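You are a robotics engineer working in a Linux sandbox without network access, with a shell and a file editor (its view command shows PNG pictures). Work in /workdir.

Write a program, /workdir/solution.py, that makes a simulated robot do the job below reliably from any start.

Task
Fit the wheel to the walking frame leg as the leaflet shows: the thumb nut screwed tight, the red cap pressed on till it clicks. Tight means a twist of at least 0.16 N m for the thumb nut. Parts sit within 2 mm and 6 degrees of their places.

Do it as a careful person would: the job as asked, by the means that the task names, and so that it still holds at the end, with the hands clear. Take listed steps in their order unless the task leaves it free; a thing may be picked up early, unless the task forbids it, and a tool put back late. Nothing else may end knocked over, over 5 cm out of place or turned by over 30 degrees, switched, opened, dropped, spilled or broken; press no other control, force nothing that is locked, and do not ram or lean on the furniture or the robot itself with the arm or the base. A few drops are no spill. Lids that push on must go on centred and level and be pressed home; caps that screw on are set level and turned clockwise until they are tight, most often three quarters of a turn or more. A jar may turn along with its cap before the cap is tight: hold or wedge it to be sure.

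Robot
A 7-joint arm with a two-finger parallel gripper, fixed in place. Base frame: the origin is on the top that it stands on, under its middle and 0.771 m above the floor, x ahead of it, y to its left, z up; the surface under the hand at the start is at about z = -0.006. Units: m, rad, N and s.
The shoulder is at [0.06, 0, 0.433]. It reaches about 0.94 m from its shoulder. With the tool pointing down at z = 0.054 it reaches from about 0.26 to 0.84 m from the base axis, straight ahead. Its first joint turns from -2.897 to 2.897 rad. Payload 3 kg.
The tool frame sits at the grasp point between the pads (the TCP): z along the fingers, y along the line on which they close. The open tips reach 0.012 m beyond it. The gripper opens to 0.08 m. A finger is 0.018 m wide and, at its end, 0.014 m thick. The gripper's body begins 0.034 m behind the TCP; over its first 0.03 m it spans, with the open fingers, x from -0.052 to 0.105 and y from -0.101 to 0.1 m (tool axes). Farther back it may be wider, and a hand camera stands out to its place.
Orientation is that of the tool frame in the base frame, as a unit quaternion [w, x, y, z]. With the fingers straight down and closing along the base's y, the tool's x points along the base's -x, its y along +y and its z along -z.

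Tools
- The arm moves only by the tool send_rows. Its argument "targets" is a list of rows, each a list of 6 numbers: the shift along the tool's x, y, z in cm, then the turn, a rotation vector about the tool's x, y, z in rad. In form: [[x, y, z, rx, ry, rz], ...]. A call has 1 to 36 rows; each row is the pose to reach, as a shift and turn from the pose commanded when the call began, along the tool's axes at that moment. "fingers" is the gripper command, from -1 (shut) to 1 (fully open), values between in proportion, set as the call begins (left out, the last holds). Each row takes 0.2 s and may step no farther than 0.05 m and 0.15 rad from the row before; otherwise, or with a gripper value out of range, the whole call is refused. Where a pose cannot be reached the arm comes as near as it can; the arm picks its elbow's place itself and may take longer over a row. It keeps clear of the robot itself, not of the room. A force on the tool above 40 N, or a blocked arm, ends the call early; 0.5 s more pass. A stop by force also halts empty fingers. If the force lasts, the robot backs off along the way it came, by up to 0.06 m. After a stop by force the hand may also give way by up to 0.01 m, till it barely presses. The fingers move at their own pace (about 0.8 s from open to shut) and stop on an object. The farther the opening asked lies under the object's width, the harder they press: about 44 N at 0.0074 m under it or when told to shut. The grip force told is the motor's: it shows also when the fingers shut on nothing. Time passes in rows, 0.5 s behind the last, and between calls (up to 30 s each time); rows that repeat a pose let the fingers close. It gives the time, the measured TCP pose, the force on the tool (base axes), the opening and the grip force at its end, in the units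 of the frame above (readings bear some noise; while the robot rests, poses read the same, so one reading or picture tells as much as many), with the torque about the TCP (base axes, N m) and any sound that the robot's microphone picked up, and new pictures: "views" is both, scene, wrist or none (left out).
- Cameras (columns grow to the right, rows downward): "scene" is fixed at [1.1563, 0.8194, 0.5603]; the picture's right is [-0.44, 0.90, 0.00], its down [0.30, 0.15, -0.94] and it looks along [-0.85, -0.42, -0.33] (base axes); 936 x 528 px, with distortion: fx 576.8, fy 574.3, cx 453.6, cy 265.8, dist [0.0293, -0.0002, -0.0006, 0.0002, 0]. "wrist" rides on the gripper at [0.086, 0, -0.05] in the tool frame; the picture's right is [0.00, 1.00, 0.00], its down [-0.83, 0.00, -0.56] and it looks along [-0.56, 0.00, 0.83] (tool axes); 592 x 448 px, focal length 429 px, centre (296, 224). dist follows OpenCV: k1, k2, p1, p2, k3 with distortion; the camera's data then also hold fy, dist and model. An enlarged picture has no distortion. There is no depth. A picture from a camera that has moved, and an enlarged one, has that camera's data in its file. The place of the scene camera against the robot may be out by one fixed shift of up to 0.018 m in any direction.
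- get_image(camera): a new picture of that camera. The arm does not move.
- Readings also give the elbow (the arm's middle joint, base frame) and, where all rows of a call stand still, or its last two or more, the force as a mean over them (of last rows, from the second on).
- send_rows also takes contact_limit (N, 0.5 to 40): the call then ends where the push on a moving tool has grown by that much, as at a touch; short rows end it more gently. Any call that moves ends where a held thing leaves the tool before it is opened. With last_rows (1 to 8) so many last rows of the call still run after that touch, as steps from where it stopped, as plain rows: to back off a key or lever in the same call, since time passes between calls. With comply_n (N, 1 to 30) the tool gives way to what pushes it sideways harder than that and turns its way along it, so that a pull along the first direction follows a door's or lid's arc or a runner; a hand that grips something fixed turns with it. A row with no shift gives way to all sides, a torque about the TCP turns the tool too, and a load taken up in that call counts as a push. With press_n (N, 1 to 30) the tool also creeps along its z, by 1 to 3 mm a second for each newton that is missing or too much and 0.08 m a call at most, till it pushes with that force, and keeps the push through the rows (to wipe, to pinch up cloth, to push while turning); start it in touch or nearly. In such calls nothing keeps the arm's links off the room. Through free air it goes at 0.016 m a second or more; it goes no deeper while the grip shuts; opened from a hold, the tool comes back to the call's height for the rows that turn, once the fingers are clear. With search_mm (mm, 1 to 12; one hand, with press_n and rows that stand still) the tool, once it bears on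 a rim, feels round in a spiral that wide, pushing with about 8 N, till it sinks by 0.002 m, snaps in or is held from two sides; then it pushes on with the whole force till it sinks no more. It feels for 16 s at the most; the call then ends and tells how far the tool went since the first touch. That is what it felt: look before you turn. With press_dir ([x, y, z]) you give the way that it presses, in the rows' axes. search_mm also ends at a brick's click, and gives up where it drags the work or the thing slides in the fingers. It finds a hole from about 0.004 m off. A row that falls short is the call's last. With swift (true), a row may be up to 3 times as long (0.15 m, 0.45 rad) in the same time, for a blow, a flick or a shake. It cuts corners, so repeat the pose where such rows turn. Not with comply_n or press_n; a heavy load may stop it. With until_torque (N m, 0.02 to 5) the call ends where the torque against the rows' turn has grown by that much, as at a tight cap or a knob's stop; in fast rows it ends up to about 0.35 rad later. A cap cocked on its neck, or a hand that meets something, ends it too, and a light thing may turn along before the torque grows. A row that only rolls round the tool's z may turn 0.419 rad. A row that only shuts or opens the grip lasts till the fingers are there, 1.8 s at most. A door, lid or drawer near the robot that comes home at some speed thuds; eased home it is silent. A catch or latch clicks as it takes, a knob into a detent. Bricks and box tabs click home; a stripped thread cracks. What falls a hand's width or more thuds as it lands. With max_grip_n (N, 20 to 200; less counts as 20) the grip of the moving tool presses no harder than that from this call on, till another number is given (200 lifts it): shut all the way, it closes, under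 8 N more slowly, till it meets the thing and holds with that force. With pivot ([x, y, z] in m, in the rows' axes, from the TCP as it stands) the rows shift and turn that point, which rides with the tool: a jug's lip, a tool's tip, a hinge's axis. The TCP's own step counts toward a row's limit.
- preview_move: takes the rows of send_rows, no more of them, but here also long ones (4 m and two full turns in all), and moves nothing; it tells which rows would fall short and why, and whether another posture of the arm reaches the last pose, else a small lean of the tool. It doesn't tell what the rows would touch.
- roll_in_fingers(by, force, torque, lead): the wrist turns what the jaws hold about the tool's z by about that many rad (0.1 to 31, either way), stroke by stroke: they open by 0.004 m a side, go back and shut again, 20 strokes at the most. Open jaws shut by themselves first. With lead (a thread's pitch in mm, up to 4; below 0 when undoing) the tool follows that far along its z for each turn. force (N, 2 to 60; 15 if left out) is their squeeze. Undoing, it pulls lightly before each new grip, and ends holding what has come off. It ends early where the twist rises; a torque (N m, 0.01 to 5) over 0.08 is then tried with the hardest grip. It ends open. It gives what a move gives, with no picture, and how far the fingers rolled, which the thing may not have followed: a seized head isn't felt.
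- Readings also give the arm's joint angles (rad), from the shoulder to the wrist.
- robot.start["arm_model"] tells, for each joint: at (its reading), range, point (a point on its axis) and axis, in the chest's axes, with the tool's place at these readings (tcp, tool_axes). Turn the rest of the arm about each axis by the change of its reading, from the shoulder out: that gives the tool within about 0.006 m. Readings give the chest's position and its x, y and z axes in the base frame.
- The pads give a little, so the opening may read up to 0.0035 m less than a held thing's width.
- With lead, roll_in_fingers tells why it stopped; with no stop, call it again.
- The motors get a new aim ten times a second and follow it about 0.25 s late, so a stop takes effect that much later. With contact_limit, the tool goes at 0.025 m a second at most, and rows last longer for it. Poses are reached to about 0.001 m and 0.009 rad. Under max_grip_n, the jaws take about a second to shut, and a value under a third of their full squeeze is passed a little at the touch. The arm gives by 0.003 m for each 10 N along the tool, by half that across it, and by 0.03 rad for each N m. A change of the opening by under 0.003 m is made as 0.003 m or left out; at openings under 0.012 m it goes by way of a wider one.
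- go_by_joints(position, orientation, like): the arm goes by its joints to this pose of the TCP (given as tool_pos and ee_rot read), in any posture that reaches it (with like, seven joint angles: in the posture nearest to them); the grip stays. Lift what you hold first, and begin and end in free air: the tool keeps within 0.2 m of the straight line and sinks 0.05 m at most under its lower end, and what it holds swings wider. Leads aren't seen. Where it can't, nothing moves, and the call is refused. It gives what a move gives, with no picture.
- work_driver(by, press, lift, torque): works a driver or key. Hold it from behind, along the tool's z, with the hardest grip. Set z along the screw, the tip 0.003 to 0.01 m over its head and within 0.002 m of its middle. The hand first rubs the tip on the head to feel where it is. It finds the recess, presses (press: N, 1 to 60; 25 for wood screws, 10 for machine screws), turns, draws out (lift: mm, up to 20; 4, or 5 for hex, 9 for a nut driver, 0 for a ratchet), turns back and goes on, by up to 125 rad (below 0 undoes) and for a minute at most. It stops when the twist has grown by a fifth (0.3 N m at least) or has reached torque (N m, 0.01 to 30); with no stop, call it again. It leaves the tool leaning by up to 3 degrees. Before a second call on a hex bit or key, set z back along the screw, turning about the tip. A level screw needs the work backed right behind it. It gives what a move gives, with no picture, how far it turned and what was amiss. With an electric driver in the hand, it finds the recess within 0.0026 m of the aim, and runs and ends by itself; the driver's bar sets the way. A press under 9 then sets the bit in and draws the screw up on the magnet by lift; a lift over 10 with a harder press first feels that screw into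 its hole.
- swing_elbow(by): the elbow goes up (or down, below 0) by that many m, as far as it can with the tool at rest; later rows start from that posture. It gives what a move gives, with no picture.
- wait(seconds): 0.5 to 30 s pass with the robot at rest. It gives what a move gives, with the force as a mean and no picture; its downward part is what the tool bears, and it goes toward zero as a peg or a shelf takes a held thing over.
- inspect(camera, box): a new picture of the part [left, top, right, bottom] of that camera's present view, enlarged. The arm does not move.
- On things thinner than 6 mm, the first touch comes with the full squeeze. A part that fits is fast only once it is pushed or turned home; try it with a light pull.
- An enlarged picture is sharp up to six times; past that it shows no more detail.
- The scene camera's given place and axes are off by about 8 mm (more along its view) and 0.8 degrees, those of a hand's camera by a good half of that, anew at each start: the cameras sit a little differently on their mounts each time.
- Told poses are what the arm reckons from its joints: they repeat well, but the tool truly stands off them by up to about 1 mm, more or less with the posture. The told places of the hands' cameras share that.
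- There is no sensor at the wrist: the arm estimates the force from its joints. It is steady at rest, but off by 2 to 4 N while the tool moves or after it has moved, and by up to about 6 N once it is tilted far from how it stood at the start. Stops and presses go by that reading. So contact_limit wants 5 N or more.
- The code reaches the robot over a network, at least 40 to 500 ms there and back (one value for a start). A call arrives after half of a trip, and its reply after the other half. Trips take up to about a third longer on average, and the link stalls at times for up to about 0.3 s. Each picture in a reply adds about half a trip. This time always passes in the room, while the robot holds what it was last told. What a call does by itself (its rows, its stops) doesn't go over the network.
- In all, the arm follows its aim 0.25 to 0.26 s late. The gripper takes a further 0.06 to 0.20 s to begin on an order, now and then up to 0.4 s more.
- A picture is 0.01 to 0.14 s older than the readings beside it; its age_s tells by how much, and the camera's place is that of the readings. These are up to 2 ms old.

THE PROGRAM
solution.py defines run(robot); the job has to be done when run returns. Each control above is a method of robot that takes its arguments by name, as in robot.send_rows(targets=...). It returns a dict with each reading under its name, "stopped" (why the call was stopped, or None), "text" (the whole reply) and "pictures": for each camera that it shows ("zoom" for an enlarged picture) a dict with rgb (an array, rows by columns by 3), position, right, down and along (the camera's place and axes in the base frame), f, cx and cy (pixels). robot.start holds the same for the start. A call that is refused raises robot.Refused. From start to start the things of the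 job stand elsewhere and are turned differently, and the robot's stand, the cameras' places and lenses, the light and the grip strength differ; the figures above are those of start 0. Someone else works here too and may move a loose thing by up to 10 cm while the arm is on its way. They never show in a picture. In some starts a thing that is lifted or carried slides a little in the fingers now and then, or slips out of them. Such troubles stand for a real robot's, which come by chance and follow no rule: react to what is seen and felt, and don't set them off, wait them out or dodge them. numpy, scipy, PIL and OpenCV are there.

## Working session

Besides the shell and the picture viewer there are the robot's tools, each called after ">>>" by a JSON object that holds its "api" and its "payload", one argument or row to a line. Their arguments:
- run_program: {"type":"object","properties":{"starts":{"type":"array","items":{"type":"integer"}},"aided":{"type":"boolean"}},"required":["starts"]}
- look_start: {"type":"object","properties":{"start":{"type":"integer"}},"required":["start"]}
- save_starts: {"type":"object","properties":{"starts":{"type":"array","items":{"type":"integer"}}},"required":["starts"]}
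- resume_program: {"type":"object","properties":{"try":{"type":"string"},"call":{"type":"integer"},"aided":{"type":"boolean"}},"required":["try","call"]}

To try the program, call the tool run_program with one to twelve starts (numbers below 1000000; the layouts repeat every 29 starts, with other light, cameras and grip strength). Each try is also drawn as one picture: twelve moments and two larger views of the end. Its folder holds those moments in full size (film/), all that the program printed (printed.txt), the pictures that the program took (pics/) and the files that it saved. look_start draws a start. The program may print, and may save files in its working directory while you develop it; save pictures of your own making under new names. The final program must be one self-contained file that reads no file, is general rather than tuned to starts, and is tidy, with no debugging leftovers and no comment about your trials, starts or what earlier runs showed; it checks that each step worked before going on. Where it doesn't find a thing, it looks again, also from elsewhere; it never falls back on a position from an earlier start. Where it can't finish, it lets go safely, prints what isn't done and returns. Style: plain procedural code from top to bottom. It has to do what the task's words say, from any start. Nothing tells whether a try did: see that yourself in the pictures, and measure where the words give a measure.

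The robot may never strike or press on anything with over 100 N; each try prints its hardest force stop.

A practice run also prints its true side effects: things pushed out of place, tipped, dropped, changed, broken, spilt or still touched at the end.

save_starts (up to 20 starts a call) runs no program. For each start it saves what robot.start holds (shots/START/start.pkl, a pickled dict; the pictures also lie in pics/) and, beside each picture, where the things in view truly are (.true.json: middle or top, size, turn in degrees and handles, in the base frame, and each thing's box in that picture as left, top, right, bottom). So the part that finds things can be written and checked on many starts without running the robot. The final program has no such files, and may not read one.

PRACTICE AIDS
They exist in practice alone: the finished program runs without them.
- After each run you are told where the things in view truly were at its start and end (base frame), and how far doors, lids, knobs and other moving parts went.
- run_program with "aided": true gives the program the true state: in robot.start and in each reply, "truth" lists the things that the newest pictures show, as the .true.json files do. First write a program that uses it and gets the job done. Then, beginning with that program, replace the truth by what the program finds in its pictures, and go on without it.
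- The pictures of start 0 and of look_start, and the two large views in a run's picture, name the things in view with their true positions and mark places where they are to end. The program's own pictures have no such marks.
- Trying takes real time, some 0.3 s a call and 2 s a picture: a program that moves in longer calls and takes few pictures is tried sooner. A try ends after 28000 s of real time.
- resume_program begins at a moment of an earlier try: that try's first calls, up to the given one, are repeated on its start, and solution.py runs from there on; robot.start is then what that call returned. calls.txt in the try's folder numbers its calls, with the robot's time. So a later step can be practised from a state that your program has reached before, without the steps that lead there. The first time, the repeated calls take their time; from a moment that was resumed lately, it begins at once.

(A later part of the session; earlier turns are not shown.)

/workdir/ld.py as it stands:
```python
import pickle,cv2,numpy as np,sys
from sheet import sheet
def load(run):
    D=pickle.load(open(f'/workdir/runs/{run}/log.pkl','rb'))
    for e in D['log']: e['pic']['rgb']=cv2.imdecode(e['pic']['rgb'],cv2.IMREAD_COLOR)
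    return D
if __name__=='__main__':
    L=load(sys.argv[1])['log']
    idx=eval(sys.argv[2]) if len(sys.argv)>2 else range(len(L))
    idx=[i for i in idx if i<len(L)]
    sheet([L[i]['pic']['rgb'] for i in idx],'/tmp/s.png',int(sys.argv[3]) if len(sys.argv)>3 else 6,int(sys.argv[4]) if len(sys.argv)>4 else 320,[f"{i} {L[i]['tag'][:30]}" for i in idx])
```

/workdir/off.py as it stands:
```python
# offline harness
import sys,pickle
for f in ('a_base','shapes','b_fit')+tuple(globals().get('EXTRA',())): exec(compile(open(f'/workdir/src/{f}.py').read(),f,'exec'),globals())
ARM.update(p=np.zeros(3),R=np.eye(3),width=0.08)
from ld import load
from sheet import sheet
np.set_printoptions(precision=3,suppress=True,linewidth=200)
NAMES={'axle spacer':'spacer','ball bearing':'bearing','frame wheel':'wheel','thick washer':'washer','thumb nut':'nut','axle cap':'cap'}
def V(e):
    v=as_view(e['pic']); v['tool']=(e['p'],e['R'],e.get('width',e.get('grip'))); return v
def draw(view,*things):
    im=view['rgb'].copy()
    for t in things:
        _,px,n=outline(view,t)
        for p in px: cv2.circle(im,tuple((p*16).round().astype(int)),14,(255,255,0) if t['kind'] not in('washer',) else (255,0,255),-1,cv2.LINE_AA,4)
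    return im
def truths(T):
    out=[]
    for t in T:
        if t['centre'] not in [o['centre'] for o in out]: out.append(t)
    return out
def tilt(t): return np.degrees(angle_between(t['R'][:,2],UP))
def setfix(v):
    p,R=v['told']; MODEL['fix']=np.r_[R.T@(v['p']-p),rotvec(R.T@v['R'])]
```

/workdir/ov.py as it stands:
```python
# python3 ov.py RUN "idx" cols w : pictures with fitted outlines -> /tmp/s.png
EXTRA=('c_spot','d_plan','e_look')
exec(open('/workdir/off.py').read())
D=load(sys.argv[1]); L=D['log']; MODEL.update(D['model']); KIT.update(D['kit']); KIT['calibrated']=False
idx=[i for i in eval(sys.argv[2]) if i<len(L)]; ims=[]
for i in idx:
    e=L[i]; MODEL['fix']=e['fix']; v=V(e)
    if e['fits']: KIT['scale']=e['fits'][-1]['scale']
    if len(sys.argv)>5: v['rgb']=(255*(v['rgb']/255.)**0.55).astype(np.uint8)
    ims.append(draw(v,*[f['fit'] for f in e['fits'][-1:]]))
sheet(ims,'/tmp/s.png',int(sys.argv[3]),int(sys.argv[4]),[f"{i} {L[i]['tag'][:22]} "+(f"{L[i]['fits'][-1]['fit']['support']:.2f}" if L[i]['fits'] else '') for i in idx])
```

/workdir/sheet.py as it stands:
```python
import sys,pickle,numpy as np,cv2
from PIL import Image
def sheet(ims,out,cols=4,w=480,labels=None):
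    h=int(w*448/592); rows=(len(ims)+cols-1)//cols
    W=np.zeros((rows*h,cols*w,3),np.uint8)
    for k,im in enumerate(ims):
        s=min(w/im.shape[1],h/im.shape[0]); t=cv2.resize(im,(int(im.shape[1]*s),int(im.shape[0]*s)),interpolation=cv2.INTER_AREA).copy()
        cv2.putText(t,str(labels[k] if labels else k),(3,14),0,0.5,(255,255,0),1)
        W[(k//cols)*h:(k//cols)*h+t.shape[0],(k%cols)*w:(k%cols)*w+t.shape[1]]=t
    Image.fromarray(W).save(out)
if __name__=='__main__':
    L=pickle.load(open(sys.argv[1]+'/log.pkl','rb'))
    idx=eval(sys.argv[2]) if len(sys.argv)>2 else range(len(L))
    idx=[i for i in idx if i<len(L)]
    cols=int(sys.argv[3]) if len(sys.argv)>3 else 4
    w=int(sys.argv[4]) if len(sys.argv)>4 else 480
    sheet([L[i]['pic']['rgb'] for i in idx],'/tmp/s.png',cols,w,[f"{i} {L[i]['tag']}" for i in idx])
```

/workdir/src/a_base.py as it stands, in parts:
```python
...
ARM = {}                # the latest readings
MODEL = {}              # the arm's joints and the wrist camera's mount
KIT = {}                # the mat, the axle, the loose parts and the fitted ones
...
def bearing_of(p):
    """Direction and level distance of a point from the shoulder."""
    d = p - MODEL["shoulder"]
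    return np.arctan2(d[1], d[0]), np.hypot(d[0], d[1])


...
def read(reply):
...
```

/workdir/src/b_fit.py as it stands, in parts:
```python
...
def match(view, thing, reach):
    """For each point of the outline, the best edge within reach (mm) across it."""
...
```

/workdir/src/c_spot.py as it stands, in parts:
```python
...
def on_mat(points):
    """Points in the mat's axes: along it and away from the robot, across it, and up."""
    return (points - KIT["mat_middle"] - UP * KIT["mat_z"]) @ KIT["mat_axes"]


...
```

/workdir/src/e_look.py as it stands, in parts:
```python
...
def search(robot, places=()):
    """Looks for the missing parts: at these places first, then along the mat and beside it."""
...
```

```bash
cd /workdir; cat > sm.py <<'E'
import sys,glob,re
for f in sorted(glob.glob(f'/workdir/runs/{sys.argv[1]}*/out.txt'),key=lambda s:int(re.search(r'start(\d+)',s)[1])):
    o=[];n='';sup={};stop=0
    for l in open(f):
        l=l.rstrip()
        if l.startswith('  #'):
            n=l.split()[0]
            if 'heard' in l: o.append(n+re.search(r'heard:( \w+)',l)[1].upper())
            if 'left the tool' in l: o.append(n+' LEFT')
            if 'out of reach' in l: o.append(n+' OOR')
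            if 'passed its limit' in l: o.append(n+' FSTOP')
            if 'blocked' in l: o.append(n+' BLOCKED')
            if 'stopped' in l and ('<pick' in l.split()[2] and 'feel' in l.split()[2]): o.append('touch')
            if 'move<slide_on' in l: o.append('peck')
        elif l.startswith('FIT'):
            w=l.split(); k=w[3].split('<')[0][:9]+('@'+w[3].split('<')[1][:4] if w[3].startswith('fit_') else '');s=float(w[6]); sup.setdefault(k,[]).append(s)
            if s<0.56 and 'scan' not in w[3]: o.append(f'low({w[2]} {k} {w[4]} {s})')
        elif l.startswith('>> fit_part'): o.append('| '+l.split()[2][:3]+n)
        elif l.startswith('<< height_on'): v=l.split()[-1]; o.append('h%.1f'%(float(v)*1e3) if v!='None' else 'hNone')
        elif re.match('>> (lost|put_down|press_home|screw_down|stand_up|nudge|calibrate_on)',l): o.append(l.split()[1][:5])
        elif re.match('<< \w+ = False',l): o.append(n+l.split()[1]+'=F')
        elif 'Traceback' in l: o.append('CRASH')
    print(re.search(r'start(\d+)',f)[1]+':',' '.join(o))
E
python3 sm.py 014; cat > rp.py <<'E'
# replay helper: exec after setting RUN
EXTRA=('c_spot','d_plan','e_look','f_task')
exec(open('/workdir/off.py').read())
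def use(run):
    D=load(run); MODEL.update(D['model']); KIT.clear(); KIT.update(D['kit']); KIT.setdefault('loose',[]); return D
E
python3 - <<'E'
exec(open('/workdir/rp.py').read())
for r in (6,9,15):
    D=use(f'014_start{r}'); P=D['plans'][-1]; ARM.update(P['arm']); p=P['part']
    print(r,p['kind'],p['p'],tilt(p),on_mat(p['p']),KIT['mat_half'],KIT['mat_z'],bearing_of(p['p']),[(o['kind'],np.round(o['p']-p['p'],3)) for o in P['others']], KIT['leg_axes'][:,0], KIT['mat_axes'][:,0])
E
```

```text
5: calib | spa#43 h-2.8 | bea#66 h26.1 press h-0.3 | whe#130 put_d put_d h-0.6 | bea#187 h12.1 press h-0.4 | was#241 h-0.4 | nut#263 h9.6 screw #307screw_down=F h-0.2 screw h-0.3 | cap#324 #343 SNAP h0.2
6: calib #48calibrate_on=F calib #74calibrate_on=F calib | spa#98 h0.4 | bea#120 put_d h25.2 press h-0.2 | whe#192
7: calib | spa#48 #61 LEFT lost #66pick=F h0.9 | bea#85 h26.7 press h0.0 | whe#141 #149 LEFT lost #153pick=F h0.3 | bea#174 h8.9 press h0.4 | was#229 h0.2 | nut#253 put_d h11.3 screw h0.6 | cap#313 #331 SNAP h0.6
8: calib | spa#46 low(19 fit_lying@reac spacer 0.07) lost #57pick=F low(28 height_on spacer 0.54) h-1.1 | bea#79 h24.0 press h0.3 | whe#134 h0.2 | bea#165 h12.0 press h0.0 | was#221 h0.2 | nut#242 put_d h8.4 screw h0.2 | cap#293 #315 SNAP h0.8
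9: calib | spa#48 h-1.2 | bea#75 h35.2 press h29.5 press h0.3 | whe#150
10: calib | spa#44 put_d h0.8 | bea#82 h22.5 press h12.2 press #143 FSTOP h0.0 | whe#148 put_d put_d h-0.0 | bea#207 h7.8 press h0.5 | was#259 h-0.2 | nut#280 h7.5 screw h0.1 | cap#314 #336 SNAP h0.6
11: calib | spa#47 touch h0.7 | bea#75 put_d touch h24.0 press h0.4 | whe#150 low(44 look_in_h wheel 0.55) low(44 look_in_h wheel 0.53) h0.0 | bea#178 put_d #196 FSTOP peck h6.4 press h0.2 | was#254 h0.1 | nut#277 h9.6 screw h0.4 | cap#319 #345 SNAP h0.7
15: calib | spa#48 low(25 height_on spacer 0.53) h-2.2 | bea#74 h27.3 press h-0.2 | whe#132
6 cap [0.582 0.185 0.006] 0.5159269291055244 [0.171 0.027 0.007] [0.311 0.103] -0.001003896449050079 (np.float64(0.34120760935586714), np.float64(0.5544028894085725)) [('washer', array([-0.053, -0.108,  0.003])), ('nut', array([-0.016,  0.065,  0.003])), ('bearing', array([-0.292, -0.22 , -0.005])), ('wheel', array([ 0.129, -0.044,  0.01 ])), ('spacer', array([-0.167, -0.034,  0.027])), ('bearing', array([-0.167, -0.035,  0.036]))] [-0.973 -0.233  0.   ] [0.973 0.233 0.   ]
9 cap [0.113 0.561 0.004] 8.049319233796028 [0.047 0.026 0.007] [0.314 0.104] -0.002021228993848448 (np.float64(1.4768344572099381), np.float64(0.563325383172011)) [('washer', array([0.101, 0.024, 0.004])), ('nut', array([0.018, 0.082, 0.002])), ('bearing', array([ 0.079, -0.238, -0.004])), ('wheel', array([0.095, 0.193, 0.01 ])), ('spacer', array([-0.019, -0.041,  0.027])), ('bearing', array([-0.018, -0.041,  0.038]))] [0.254 0.967 0.   ] [0.255 0.967 0.   ]
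15 bearing [0.181 0.164 0.001] 8.406105004245383 [-0.238 -0.065  0.001] [0.325 0.108] -0.0009045231606318593 (np.float64(0.9348339594737883), np.float64(0.20394618783628427)) [('washer', array([0.239, 0.236, 0.007])), ('nut', array([0.172, 0.282, 0.006])), ('cap', array([0.277, 0.298, 0.002])), ('wheel', array([0.308, 0.421, 0.015])), ('spacer', array([0.097, 0.241, 0.032])), ('bearing', array([0.097, 0.24 , 0.044]))] [0.701 0.713 0.   ] [0.703 0.711 0.   ]/workdir/sm.py:21: SyntaxWarning: invalid escape sequence '\w'
  elif re.match('<< \w+ = False',l): o.append(n+l.split()[1]+'=F')
```

```bash
cd /workdir && ls && cat build.sh && wc -l src/* && cat src/a_base.py src/shapes.py
```

```text
build.sh
cal.pkl
ex1.py
ex2.py
ex3.py
ex4.py
ex5.py
ex6.py
kin.py
ld.py
lib0.py
off.py
ov.py
pics
rp.py
runs
sh.sh
sheet.py
shots
sm.py
solution.py
src
start0
sub.py
t_cal.py
t_geo.py
t_hand.py
t_mat.py
t_plan.py
t_prof.py
t_rims.py
t_spot.py
t_tomo.py
tab.py
#!/bin/bash
# ./build.sh [dev] [extra.py]
cd /workdir
python3 - "$@" <<'P'
import sys
r=lambda f:open(f'src/{f}.py').read()
a=r('a_base'); k=a.index('\nARM = {}')
s=a[:k]+r('shapes')+a[k:]+''.join(r(f) for f in ('b_fit','c_spot','d_plan','e_look','f_task'))
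for f in sys.argv[:0:-1]: s+='\n'+r(f)
open('solution.py','w').write(s); compile(s,'s','exec'); print(s.count('\n'),'lines')
P
  310 src/a_base.py
  214 src/b_fit.py
   70 src/c_spot.py
  170 src/d_plan.py
   92 src/dev.py
  232 src/e_look.py
  284 src/f_task.py
   45 src/shapes.py
   34 src/x_collect.py
 1451 total
"""Fits the wheel to the walking frame leg.

The leaflet's order is spacer, bearing, wheel, bearing, washer, thumb nut, cap.
The scene camera finds the mat, the wrist camera does all the measuring: it is
first calibrated on one of the parts, and from then on the outlines of the parts
and of the axle are fitted to enlarged pictures, on the mat, in the fingers and
on the axle. Lengths are in metres and in the base frame unless marked as mm.
"""
import cv2
import numpy as np
from scipy.optimize import least_squares
from scipy.spatial.transform import Rotation

MM = 0.001
UP = np.array([0.0, 0.0, 1.0])

TIP = 0.012             # the fingertips, beyond the TCP
PALM = 0.034            # the gripper's body, behind the TCP
FULL_OPENING = 0.08
GIVE = 0.0003           # of the arm, for each newton along the tool
MAT_THICKNESS = 0.004
TRAVEL_HEIGHT = 0.165   # of the TCP over the mat
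GOOD_FIT = 0.55         # the share of an outline that has to lie on edges

ARM = {}                # the latest readings
MODEL = {}              # the arm's joints and the wrist camera's mount
KIT = {}                # the mat, the axle, the loose parts and the fitted ones


class Trouble(Exception):
    """A step did not work."""


# ---------------------------------------------------------------- geometry

def unit(v):
    return v / np.maximum(np.linalg.norm(v, axis=-1, keepdims=True), 1e-12)


def turn(vector):
    return Rotation.from_rotvec(vector).as_matrix()


def rotvec(matrix):
    return Rotation.from_matrix(matrix).as_rotvec()


def heading(angle):
    return np.stack([np.cos(angle), np.sin(angle), np.zeros_like(angle)], -1)


def angle_between(a, b):
    return float(np.arccos(np.clip(unit(a) @ unit(b), -1, 1)))


def swing(a, b):
    """The shortest rotation that takes direction a to direction b."""
    return turn(unit(np.cross(a, b)) * angle_between(a, b))


def hand(yaw, lean=0.0):
    """Fingers down with the camera's side toward yaw; lean raises that side."""
    x = heading(yaw)
    return np.column_stack([x, np.cross(-UP, x), -UP]) @ turn([0, lean, 0])


def yaw_of(R):
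    return np.arctan2(R[0, 1], -R[1, 1])


def bearing_of(p):
    """Direction and level distance of a point from the shoulder."""
    d = p - MODEL["shoulder"]
    return np.arctan2(d[1], d[0]), np.hypot(d[0], d[1])


def wrist_roll(p, R):
    """The last joint's angle for this pose, within its range."""
    middle = MODEL["range"][6].mean()
    return (bearing_of(p)[0] - yaw_of(R) - middle) % (2 * np.pi) - np.pi + middle


# -------------------------------------------------------------- kinematics

def forward(q):
    """TCP, tool axes and Jacobian at these joint angles."""
    R, t = np.eye(3), MODEL["chest"]
    axes, points = [], []
    turns = turn(MODEL["axis"] * (q - MODEL["at"])[:, None])
    for axis, point, T in zip(MODEL["axis"], MODEL["point"], turns):
        axes.append(R @ axis)
        points.append(R @ point + t)
        t, R = t + R @ (point - T @ point), R @ T
    tcp, axes = R @ MODEL["tcp"] + t, np.array(axes)
    jacobian = np.vstack([np.cross(axes, tcp - np.array(points)).T, axes.T])
    return tcp, R @ MODEL["tool_axes"].T, jacobian


def posture(p, R):
    """Elbow-up joint angles for a pose, or None if it is not comfortably in reach."""
    q = np.array([bearing_of(p)[0], 0.5, 0.0, 2.2, 0.0, 0.44, wrist_roll(p, R)])
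    freedom = np.array([1, 1, 0.5, 1, 0.4, 1, 1])
    for _ in range(40):
        tcp, axes, jacobian = forward(q)
        error = np.r_[p - tcp, rotvec(R @ axes.T)]
        if np.abs(error).max() < 5e-4:
            low, high = MODEL["range"].T
            inside = np.all((q > low + 0.05) & (q < high - 0.04))
            return q if inside and q[3] > 0.75 and abs(q[2]) < 0.8 and abs(q[4]) < 1.2 else None
        A = jacobian * freedom
        step = freedom * (A.T @ np.linalg.solve(A @ A.T + 1e-4 * np.eye(6), error))
        q = q + step * min(1.0, 0.4 / np.abs(step).max())
    return None


# ------------------------------------------------------------------ motion

def read(reply):
    w, x, y, z = reply["ee_rot"]
    ARM.update(p=np.array(reply["tool_pos"]), R=Rotation.from_quat([x, y, z, w]).as_matrix(),
               q=np.array(reply["joint angles"]), width=reply["grip_width"],
               twist=reply["moment"][2], force=np.array(reply["contact_force"]),
               stopped=reply["stopped"], text=reply["text"])
    ARM["heard"] = ARM.get("heard", "") + reply["text"].partition("heard:")[2].partition("\n")[0]
    return reply


def turned_from(R):
    return np.linalg.norm(rotvec(ARM["R"].T @ R))


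def line(p0, R0, p1, R1, step):
    """Poses along a straight line; the hand turns the way that the wrist allows."""
    yaws = [bearing_of(p)[0] + np.pi - wrist_roll(p, R) for p, R in ((p0, R0), (p1, R1))]
    leans = [rotvec(hand(yaw).T @ R) for yaw, R in zip(yaws, (R0, R1))]
    sweep = abs(yaws[1] - yaws[0]) + np.linalg.norm(leans[1] - leans[0])
    count = int(max(1, np.ceil(np.linalg.norm(p1 - p0) / step), np.ceil(sweep / 0.13)))
    return [(p0 + (p1 - p0) * k,
             hand(yaws[0] + (yaws[1] - yaws[0]) * k) @ turn(leans[0] + (leans[1] - leans[0]) * k))
            for k in np.arange(1, count + 1) / count]


def as_rows(poses):
    return [np.r_[100 * ARM["R"].T @ (p - ARM["p"]), rotvec(ARM["R"].T @ R)].tolist()
            for p, R in poses]


def move(robot, p, R=None, step=0.03, rest=0, **options):
    """Moves in a straight line. False if the move was stopped or fell short."""
    R = ARM["R"] if R is None else R
    for _ in range(12):
        poses = line(ARM["p"], ARM["R"], p, R, step)
        last = len(poses) <= 20
        read(robot.send_rows(targets=as_rows(poses + poses[-1:] * rest if last else poses[:18]),
                             **options))
        if ARM["stopped"] or "out of reach" in ARM["text"]:
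            return False
        if last:
            return True
    return False


def settle(robot, p, R, within=0.5 * MM):
    """Takes out what is left of a move's error across the vertical."""
    for _ in range(3):
        if np.linalg.norm((p - ARM["p"]) * [1, 1, 0.3]) > within or turned_from(R) > 25 * within:
            move(robot, p, R, rest=1)


def feel(robot, p, limit, R=None):
    """Moves slowly toward p. False if a push of that many newtons keeps the tool from getting there."""
    for _ in range(4):
        before, width = ARM["p"], ARM["width"]
        if move(robot, p, R, step=0.004, contact_limit=limit):
            return True
        if np.linalg.norm(ARM["p"] - before) < MM or ARM["width"] < width - 0.004:
            break
    return np.linalg.norm(p - ARM["p"]) < 0.7 * MM


def push(robot, p, R, force):
    """Pushes straight down: to p, to that force or to a snap. Short steps take out the arm's give."""
    rest, heard, slid, strain = ARM["force"][2], ARM["heard"], 0.0, np.zeros(3)
    for _ in range(40):
        height, room = ARM["p"][2], force - (ARM["force"][2] - rest)
        if room < 1 or height - p[2] < 0.7 * MM or ARM["heard"].count("snap") > heard.count("snap"):
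            break
        depth = min(slid + np.clip(room * GIVE, MM, 2.5 * MM), 0.006)
        aim = np.r_[p[:2], max(p[2], height - depth)]
        if not move(robot, aim, R, step=0.003, contact_limit=float(max(room + 2, 6))):
            return
        slid, strain = max(height - ARM["p"][2], 0), strain + aim - ARM["p"]
    move(robot, ARM["p"] - strain, step=0.004)


def set_jaws(robot, opening):
    fingers = float(np.clip(2 * opening / FULL_OPENING - 1, -1, 1))
    read(robot.send_rows(targets=[[0.0] * 6] * 2, fingers=fingers))


def lifted(p):
    """The point at travel height, and in easy reach, from which p is approached."""
    angle, distance = bearing_of(p)
    level = MODEL["shoulder"] * [1, 1, 0] + heading(angle) * np.clip(distance, 0.36, 0.76)
    return level + UP * max(p[2], KIT["mat_z"] + TRAVEL_HEIGHT)


def sweep(robot, p, R):
    """A move through free air. Long ones go by the joints, which keeps the elbow up and the wrist round."""
    q = posture(p, R)
    if q is None or np.abs(q - ARM["q"]).max() < 0.35:
        return move(robot, p, R, step=0.035)
    x, y, z, w = Rotation.from_matrix(R).as_quat()
    try:
        read(robot.go_by_joints(position=p.tolist(), orientation=[w, x, y, z], like=q.tolist()))
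    except robot.Refused:
        return move(robot, p, R, step=0.035)
    return not ARM["stopped"]


def over_mat(p):
    """The nearest point to p at which the hand can turn without sweeping past the mat's sides."""
    along, across, up = on_mat(p)
    return lifted(from_mat(along, np.clip(across, -0.06, 0.06), up))


def travel(robot, p, R):
    """Goes to a pose: straight if it is near and the way is clear, else at travel height. False if it failed."""
    if posture(p, R) is None:
        return False
    start, end = lifted(ARM["p"]), lifted(p)
    legs = [(move, start, ARM["R"]), (sweep, end, R), (move, p, R)]
    if short_cut(p, R):
        legs = legs[2:]
    elif abs(wrist_roll(p, R) - wrist_roll(ARM["p"], ARM["R"])) > 0.3:
        legs[1:2] = [(sweep, over_mat(start), ARM["R"]), (sweep, over_mat(end), R), (sweep, end, R)]
    for go, point, axes in legs:
        if np.linalg.norm(point - ARM["p"]) > 0.004 or turned_from(axes) > 0.03:
            if not go(robot, point, axes) and (ARM["stopped"] or np.linalg.norm(point - ARM["p"]) > 0.03):
                return False
    return np.linalg.norm(p - ARM["p"]) < 0.008 and turned_from(R) < 0.06


def wake(robot):
    read(robot.start)
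    MODEL.update({key: np.array(value, float) for key, value in robot.start["arm_model"].items()})
    MODEL["chest"] = np.array(robot.start["chest position"])
    MODEL["shoulder"] = MODEL["chest"] + MODEL["point"][1]
    wrist = robot.start["pictures"]["wrist"]
    told = np.column_stack([wrist["right"], wrist["down"], wrist["along"]])
    MODEL.update(mount_R=ARM["R"].T @ told, mount_p=ARM["R"].T @ (wrist["position"] - ARM["p"]),
                 lens={key: wrist[key] for key in ("f", "cx", "cy")}, frame=wrist["rgb"].shape[1::-1],
                 fix=np.zeros(6))


# ----------------------------------------------------------------- cameras

def project(view, points):
    """Pixels and depths of points."""
    local = (points - view["p"]) @ view["R"]
    depth = np.maximum(local[..., 2], 1e-4)
    return local[..., :2] / depth[..., None] * view["f"] + [view["cx"], view["cy"]], depth


def ray(view, pixel):
    return unit(view["R"] @ [pixel[0] - view["cx"], pixel[1] - view["cy"], view["f"]])


def on_level(view, pixel, z):
    direction = ray(view, pixel)
    return view["p"] + direction * (z - view["p"][2]) / min(direction[2], -1e-3)


def corrected(p, R, fix):
    """A told place of the wrist camera, put right by the calibration."""
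    return {"p": p + R @ fix[:3], "R": R @ turn(fix[3:])}


def wrist_view(p, R):
    """The wrist camera as it would stand with the tool in this pose."""
    return {**MODEL["lens"], **corrected(p + R @ MODEL["mount_p"], R @ MODEL["mount_R"], MODEL["fix"])}


def seeing(point, R, distance, row=None):
    """Where the TCP has to be for the wrist camera to show a point at that distance, in that row."""
    view = wrist_view(np.zeros(3), R)
    return point - view["p"] - distance * ray(view, (view["cx"], view["cy"] if row is None else row))


def as_view(picture):
    told = np.column_stack([picture["right"], picture["down"], picture["along"]])
    told = picture["position"], Rotation.from_matrix(told).as_matrix()
    return {"rgb": picture["rgb"], "f": picture["f"], "cx": picture["cx"] - 0.5, "cy": picture["cy"] - 0.5,
            "told": told, "tool": (ARM["p"], ARM["R"], ARM["width"]), **corrected(*told, MODEL["fix"])}


def wide_picture(robot):
    return as_view(robot.get_image(camera="wrist")["pictures"]["wrist"])


def close_picture(robot, point, reach):
    """An enlarged wrist picture of all that lies within reach of a point."""
    width, height = MODEL["frame"]
    pixel, depth = project(wrist_view(ARM["p"], ARM["R"]), point)
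    half = np.clip(reach * MODEL["lens"]["f"] / depth, height / 12, height / 2) * np.array([width / height, 1])
    pixel = np.clip(pixel, half, [width, height] - half)
    box = np.clip(np.r_[pixel - half, pixel + half].round(), 0, [width, height] * 2)
    return as_view(robot.inspect(camera="wrist", box=box.astype(int).tolist())["pictures"]["zoom"])



# The kit's proportions, in mm about the middle of each part and about the tip of the axle.
# Tips is how far down the fingertips take it. Rims are (radius, height), walls (radius, low, high)
# and solids (inner, outer, low, high).
SHAPES = {
    "spacer": {"radius": 9.62, "height": 11.46, "tips": -4.4,
               "rims": [(9.26, 5.73), (5.97, 5.73), (9.6, 5.25), (9.6, -5.4)],
               "walls": [(9.55, -4.5, 4.5)], "solids": [(6.2, 9.2, -5.2, 5.1)]},
    "bearing": {"radius": 12.39, "height": 7.72, "tips": -3.0,
                "rims": [(11.87, 3.8), (10.47, 3.9), (7.45, 3.9), (5.74, 3.85), (12.41, 3.3), (12.38, -3.4)],
                "walls": [(12.39, -2.5, 2.5)], "solids": [(6.1, 12.2, -3.2, 3.1)]},
    "wheel": {"radius": 59.7, "height": 34.35, "tips": 8.5,
              "rims": [(19.05, 17.2), (13.7, 17.4), (47.85, 12.1), (43.75, 12.0), (59.65, 7.0), (59.6, -6.7)],
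              "walls": [], "solids": [(14.3, 18.7, -16.8, 16.8), (44.0, 54.0, -11.7, 11.7), (0, 59.0, -6.4, 6.7)]},
    "washer": {"radius": 11.44, "height": 3.99, "tips": -3.2,
               "rims": [(11.15, 2.0), (5.52, 2.0), (11.43, 1.5), (11.42, -1.55)],
               "walls": [], "solids": [(5.9, 11.2, -1.4, 1.35)]},
    "nut": {"radius": 16.25, "height": 15.4, "tips": -4.0, "lobes": 0.04,
            "rims": [(15.62, 7.5), (5.28, 7.85), (15.62, -7.3)],
            "walls": [], "solids": [(5.6, 14.8, -7.1, 7.3)]},
    "cap": {"radius": 9.62, "height": 14.46, "tips": -4.0,
            "rims": [(9.6, 4.3), (9.6, -6.95)],
            "walls": [(9.6, -6.0, 3.5)], "solids": [(0, 9.4, -6.8, 4.0)]},
    "axle": {"radius": 4.68, "height": 108.0,
             "rims": [(3.82, 0.0), (3.85, -1.42)],
             "walls": [(4.68, -16.0, -2.5)], "solids": [(0, 3.7, -1.3, -0.05)]},
}

# How each kind shows from above: a mix of log red, green and blue, the radius (mm) at which that
# is strong, radii at which it is weak, the height (mm), and the least contrast worth a closer look.
DARK = (-1 / 3, -1 / 3, -1 / 3)
MARKS = {
    "washer": ((0, 1, -1), 8.5, (1, 16), 11, 0.1),
    "nut": ((-1, 0, 1), 11, (21,), 13, 0.2),
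    "cap": ((1, -1, 0), 5, (15,), 11, 0.2),
    "bearing": ((1, -1, 0), 9, (2, 16), 6, 0.02),
    "spacer": (DARK, 7.5, (15,), 8, 0.2),
    "wheel": (DARK, 54, (33, 70), 27, 0.1),
    "axle": (DARK, 16, (30,), 28, 0.1),
}

# The leaflet's order. Each part has the height of its middle when seated, against the axle's tip,
# and how far over that seat the fingers have to let it go at the latest (both in mm).
STEPS = [("spacer", -73.4, 3.0), ("bearing", -63.7, 3.0), ("wheel", -49.7, -1.5), ("bearing", -33.6, 7.0),
         ("washer", -27.9, 2.5), ("nut", -17.7, 5.0), ("cap", -2.1, -3.0)]
```

```bash
cd /workdir && cat src/b_fit.py src/c_spot.py
```

```text
# ---------------------------------------------------------- outline fitting

def body(kind, p, R=None):
    """A part, or the axle, standing at p with its own z along its bore."""
    return {"kind": kind, "p": np.array(p, float), "R": np.eye(3) if R is None else R, "scale": KIT["scale"]}


def size(kind, measure):
    return SHAPES[kind][measure] * KIT["scale"] * MM


def finger_boxes(opening):
    """Middles and half sizes of the two fingers in the tool's axes."""
    return [(np.array([0, side * (opening / 2 + y), z]), np.array(half)) for side in (-1, 1)
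            for y, z, half in ((0.007, 0.003, (0.009, 0.007, 0.009)), (0.013, -0.02, (0.01, 0.013, 0.014)))]


def behind_fingers(view, points):
    p, R, opening = view["tool"]
    eye, points = (view["p"] - p) @ R, (points - p) @ R
    hidden = np.zeros(points.shape[:-1], bool)
    for middle, half in finger_boxes(opening):
        cuts = np.sort([(middle + side * (half + 0.7 * MM) - eye) / (points - eye + 1e-9) for side in (-1, 1)], 0)
        hidden |= cuts[0].max(-1) < np.minimum(cuts[1].min(-1), 1)
    return hidden


def behind_axle(view, points):
    tip, sight = KIT["axle"]["p"], view["p"] - points
    nearest = ((tip - points) * sight)[:, :2].sum(1) / (sight[:, :2] ** 2).sum(1)
    share = np.clip(nearest, 0, np.maximum((tip[2] - points[:, 2]) / sight[:, 2], 0))
    passing = np.linalg.norm((points + share[:, None] * sight - tip)[:, :2], axis=1)
    return (share > 0) & (passing < size("axle", "radius"))


def outline(view, thing):
    """The edge points of a body that this view shows, in mm of its drawing, and their normals."""
    shape, factor = SHAPES[thing["kind"]], KIT["scale"] * MM
    eye = (view["p"] - thing["p"]) @ thing["R"] / factor
    lines = []
    for radius, height in shape["rims"]:
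        angle = np.linspace(0, 2 * np.pi, int(np.clip(6 * radius, 60, 120)), endpoint=False) + [[0], [0.01]]
        wave = 1 + shape.get("lobes", 0) * np.cos(9 * angle)
        lines.append(heading(angle) * radius * wave[..., None] + UP * height)
    for radius, low, high in shape["walls"]:
        if np.hypot(*eye[:2]) > 1.5 * radius:
            for side in (-1, 1):
                angle = np.arctan2(eye[1], eye[0]) + side * np.arccos(radius / np.hypot(*eye[:2]))
                heights = np.arange(low, high, 0.7) + [[0], [0.1]]
                lines.append(heading(angle) * radius + UP * heights[..., None])
    pairs = np.concatenate(lines, 1)
    points, sight = pairs[0], eye - pairs[0]
    world = thing["p"] + factor * pairs @ thing["R"].T
    pixels, _ = project(view, world)
    seen = np.all((pixels[0] > 3) & (pixels[0] < np.array(view["rgb"].shape[1::-1]) - 4), 1)
    seen &= ~behind_fingers(view, world[0])
    if KIT["calibrated"] and thing["kind"] != "axle":
        seen &= ~behind_axle(view, world[0])
    for inner, outer, low, high in shape["solids"]:
        ends = np.sort(np.clip((np.array([[low], [high]]) - points[:, 2]) / (sight[:, 2] + 1e-9), 0, 1), 0)
        nearest = np.clip(-(points * sight)[:, :2].sum(1) / (sight[:, :2] ** 2).sum(1), *ends)
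        radii = np.linalg.norm(points[:, :2] + np.vstack([ends, nearest])[..., None] * sight[:, :2], axis=-1)
        seen &= (ends[0] == ends[1]) | (radii.min(0) > outer) | (radii.max(0) < inner)
    tangents = unit(pixels[1] - pixels[0])[seen]
    return points[seen], pixels[0][seen], tangents[:, ::-1] * [1, -1]


def sample(image, pixels):
    return cv2.remap(image, pixels.astype(np.float32), None, cv2.INTER_LINEAR, borderMode=cv2.BORDER_REPLICATE)


def shades(rgb, blur):
    return np.log(cv2.GaussianBlur(rgb.astype(np.float32), (0, 0), blur) + 25)


def edge_field(shade, clear):
    """Edge directions as doubled angles; edges steeper than clear all count the same."""
    gx, gy = (cv2.Sobel(shade, cv2.CV_32F, dx, 1 - dx, scale=1 / 8) for dx in (1, 0))
    field = np.dstack([(gx * gx - gy * gy).sum(2), 2 * (gx * gy).sum(2)])
    return field / (np.linalg.norm(field, axis=2, keepdims=True) + np.float32(clear ** 2))


def doubled(normals):
    return np.stack([normals[..., 0] ** 2 - normals[..., 1] ** 2, 2 * normals[..., 0] * normals[..., 1]], -1)


def pixels_per_mm(view, point):
    return view["f"] * MM / project(view, point)[1]


def match(view, thing, reach):
    """For each point of the outline, the best edge within reach (mm) across it."""
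    if "shade" not in view:
        view["shade"] = shades(view["rgb"], 1.3)
    points, pixels, normals = outline(view, thing)
    if len(points) < 12:
        return None
    zoom = pixels_per_mm(view, thing["p"])
    span = max(reach * zoom, 3.0)
    offsets = np.arange(-int(span) - 2, int(span) + 3)
    along = np.array([-2.5, 0, 2.5])[:, None, None, None] * (normals[:, ::-1] * [1, -1])[:, None]
    strip = np.mean([sample(view["shade"], pixels[:, None] + offsets[:, None] * normals[:, None] + shift)
                     for shift in along], 0)
    steep = np.linalg.norm(strip[:, 2:] - strip[:, :-2], axis=2) / 2
    before, here, after = steep[:, :-2], steep[:, 1:-1], steep[:, 2:]
    clear = here / (here + 0.02) * (here >= before) * (here >= after) * (here > 0.006)
    best = np.arange(len(points)), np.argmax(clear * np.exp(-(offsets[2:-2] / span) ** 2), 1)
    fraction = (after - before)[best] / np.maximum(2 * (2 * here - before - after)[best], 1e-9)
    shift = offsets[2:-2][best[1]] + np.clip(fraction, -0.5, 0.5)
    return {"view": view, "points": points, "normals": normals, "edges": pixels + shift[:, None] * normals,
            "weight": clear[best] / zoom / np.sqrt(len(points)),
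            "support": np.mean(clear[best] * (np.abs(shift) < max(1.2, 0.012 * reach * zoom, 0.17 * zoom)))}


def solve(matches, thing, prior, softness, calibrate=False):
    """The pose that brings the outline onto the matched edges. It is drawn toward the prior,
    by its spreads in place (m) and in tilt (rad). Calibrating frees the mount and the scale too."""
    expected, place, tilt = prior
    spin = 10.0 if "lobes" in SHAPES[thing["kind"]] else 1e-3

    def unpack(x):
        fix, scale = (x[6:12] * [MM, MM, MM, 0.01, 0.01, 0.01], x[12]) if calibrate else (MODEL["fix"], KIT["scale"])
        return body(thing["kind"], thing["p"] + x[:3] * MM, thing["R"] @ turn(x[3:6] / 10)), fix, scale

    def residuals(x):
        moved, fix, scale = unpack(x)
        terms = [(moved["p"] - expected["p"]) / place, (moved["R"] - expected["R"])[:, 2] / tilt, x[5:6] / spin]
        for m in matches:
            view = {**m["view"], **corrected(*m["view"]["told"], fix)}
            pixels, _ = project(view, moved["p"] + scale * MM * m["points"] @ moved["R"].T)
            miss = ((pixels - m["edges"]) * m["normals"]).sum(1)
            limit = max(softness * pixels_per_mm(view, thing["p"]), 0.7)
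            terms.append(50 * m["weight"] * limit * np.sign(miss) * np.sqrt(np.log1p((miss / limit) ** 2)))
        if calibrate:
            terms += [x[6:12] / [6, 6, 6, 0.6, 0.6, 0.6], [(scale - 1) / 0.05]]
        return np.concatenate(terms)

    start = np.zeros(6)
    if calibrate:
        start = np.r_[start, MODEL["fix"] / [MM, MM, MM, 0.01, 0.01, 0.01], KIT["scale"]]
    moved, MODEL["fix"], KIT["scale"] = unpack(least_squares(residuals, start, x_scale="jac", ftol=1e-3, max_nfev=12).x)
    return moved


def refine(views, thing, prior, reaches=(1.2, 0.8, 0.5, 0.3)):
    """Fits a body to the edges near its outline; its support is the share of it that lies on edges."""
    for reach in reaches:
        matches = [match(view, thing, reach) for view in views]
        if None in matches:
            return {**thing, "support": 0.0}
        thing = solve(matches, thing, prior, reach / 3)
    matches = [match(view, thing, 0.3) for view in views]
    return {**thing, "support": min(m["support"] if m else 0.0 for m in matches)}


def peaks(scores, apart, count):
    """The highest local maxima, as (score, (column, row))."""
    rows, columns = np.nonzero(scores == cv2.dilate(scores, np.ones((2 * apart + 1,) * 2)))
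    order = np.argsort(-scores[rows, columns])[:count]
    return [(scores[rows[k], columns[k]], np.array([columns[k], rows[k]])) for k in order]


def rough_fits(view, guesses, window):
    """Slides each guess across the picture, by up to window (m), to where its outline fits best."""
    first = guesses[0]
    zoom = pixels_per_mm(view, first["p"])
    shrink = min(1.0, max(30 / SHAPES[first["kind"]]["radius"], 0.9) / zoom)
    small = cv2.resize(view["rgb"], None, fx=shrink, fy=shrink, interpolation=cv2.INTER_AREA)
    slack = int(window / MM * zoom * shrink) + 1
    field = np.pad(edge_field(shades(small, 0.8), 0.025), ((slack, slack + 1), (slack, slack + 1), (0, 0)))
    fits = []
    for guess in guesses:
        _, pixels, normals = outline(view, guess)
        if len(pixels) < 12:
            continue
        cells = ((pixels + 0.5) * shrink).astype(int)
        (left, top), (right, bottom) = cells.min(0), cells.max(0) + 1
        pattern = np.zeros((bottom - top, right - left, 2), np.float32)
        np.add.at(pattern, (cells[:, 1] - top, cells[:, 0] - left), doubled(normals))
        scores = cv2.matchTemplate(field[top:bottom + 2 * slack, left:right + 2 * slack], pattern, cv2.TM_CCORR)
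        for score, place in peaks(scores, 3, 2):
            shift = (place - slack) / shrink / pixels_per_mm(view, guess["p"]) * MM
            fits.append((score / (len(pixels) + 20), {**guess, "p": guess["p"] + view["R"][:, :2] @ shift}))
    return [thing for _, thing in sorted(fits, key=lambda fit: -fit[0])]


def variants(view, thing, depths, turns):
    """The body at other distances (as shares) along the line of sight, and otherwise turned."""
    spins = np.arange(3) * 2 * np.pi / 27 if "lobes" in SHAPES[thing["kind"]] else [0]
    return [body(thing["kind"], thing["p"] + depth * (thing["p"] - view["p"]),
                 turn(vector) @ thing["R"] @ turn(UP * spin))
            for depth in depths for vector in turns for spin in spins]


def alike(a, b, distance, angle):
    return np.linalg.norm(a["p"] - b["p"]) < distance and angle_between(a["R"][:, 2], b["R"][:, 2]) < angle


def best_fit(view, guesses, window, prior):
    """The best supported fit that starts from one of the guesses."""
    expected, place, _ = prior
    tried, best = [], {**guesses[0], "support": 0.0}
    for thing in rough_fits(view, guesses, window):
        sight = thing["p"] - view["p"]
        pull = sight / place
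        thing["p"] = thing["p"] + sight * (pull @ ((expected["p"] - thing["p"]) / place)) / (pull @ pull + 0.015 ** -2)
        if not any(alike(thing, other, 1.5 * MM, 0.1) for other in tried):
            tried.append(thing)
            best = max(best, refine([view], thing, prior), key=lambda fit: fit["support"])
        if len(tried) >= (4 if best["support"] > 0.7 else 14):
            break
    return best


# ----------------------------------------------------------------- spotting

def laid_out(view, points):
    """The picture's log colours at points of a level, and which of these it shows."""
    pixels, depth = project(view, points)
    seen = np.all((pixels > 0) & (pixels < np.array(view["rgb"].shape[1::-1]) - 1), -1) & (depth > 0.01)
    return np.log(sample(view["rgb"], pixels).astype(np.float32) + 12), seen


def level_grid(middle, reach, cell, z):
    steps = np.arange(-reach, reach, cell)
    x, y = np.meshgrid(middle[0] + steps, middle[1] + steps)
    return np.dstack([x, y, np.full_like(x, z)])


def find_mat(views, middle, reach, z):
    """The mat is the largest green patch. Notes its middle, its axes and its half sizes."""
    cell = reach / 250
    points = level_grid(middle, reach, cell, z)
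    green = np.zeros(points.shape[:2], np.uint8)
    for view in views:
        colours, seen = laid_out(view, points)
        seen &= (np.hypot(points[..., 0], points[..., 1]) < 1.0) & (colours.max(2) > np.log(50))
        tint = cv2.GaussianBlur(colours[..., 1] - np.maximum(colours[..., 0], colours[..., 2] - 0.15), (0, 0), 1)
        ranked = np.sort(tint[seen])
        if len(ranked) * cell ** 2 > 0.06:
            plain, strong = ranked[len(ranked) // 3], ranked[-int(0.02 / cell ** 2)]
            green |= seen & (tint > max((plain + strong) / 2, plain + 0.08))
    green = cv2.morphologyEx(green, cv2.MORPH_OPEN, np.ones((3, 3)))
    green = cv2.morphologyEx(green, cv2.MORPH_CLOSE, np.ones((7, 7)))
    count, labels, stats, _ = cv2.connectedComponentsWithStats(green)
    if count < 2 or stats[1:, cv2.CC_STAT_AREA].max() * cell ** 2 < 0.02:
        return False
    patch = points[labels == 1 + np.argmax(stats[1:, cv2.CC_STAT_AREA])][:, :2]
    (x, y), (length, width), degrees = cv2.minAreaRect(patch.astype(np.float32))
    along = heading(np.radians(degrees + 90 * (length < width)))
    along *= np.sign(along @ ([x, y, 0] - MODEL["shoulder"]))
    KIT.update(mat_middle=np.array([x, y, 0]), mat_axes=np.column_stack([along, np.cross(UP, along), UP]),
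               mat_half=np.array([max(length, width), min(length, width)]) / 2)
    return True


def on_mat(points):
    """Points in the mat's axes: along it and away from the robot, across it, and up."""
    return (points - KIT["mat_middle"] - UP * KIT["mat_z"]) @ KIT["mat_axes"]


def from_mat(along, across, up=0.0):
    return KIT["mat_middle"] + KIT["mat_axes"] @ [along, across, KIT["mat_z"] + up]


def spots(view, kind):
    """Places where the picture shows a round patch of this kind's tint and size, best first."""
    mix, ring, plain_rings, height, least = MARKS[kind]
    z = KIT["mat_z"] + height * MM
    cell = max(1.0, ring / 12)
    points = level_grid(on_level(view, (view["cx"], view["cy"]), z), 0.34, cell * MM, z)
    colours, seen = laid_out(view, points)
    tint = cv2.GaussianBlur(colours @ np.float32(mix), (0, 0), 0.8)

    def around(radius):
        return np.array([np.roll(tint, np.round(radius / cell * step[:2]).astype(int), (0, 1))
                         for step in heading(np.arange(12) * np.pi / 6)])

    contrast = around(ring) - np.max([around(radius) for radius in plain_rings], 0)
    scores = np.partition(contrast, 3, 0)[3] * cv2.erode(seen.astype(np.uint8), np.ones((21, 21)))
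    found = [(score, points[row, column]) for score, (column, row) in peaks(scores, 10, 8) if score > least]
    return [(score, point) for score, point in found if not behind_fingers(view, point[None])[0]]
```

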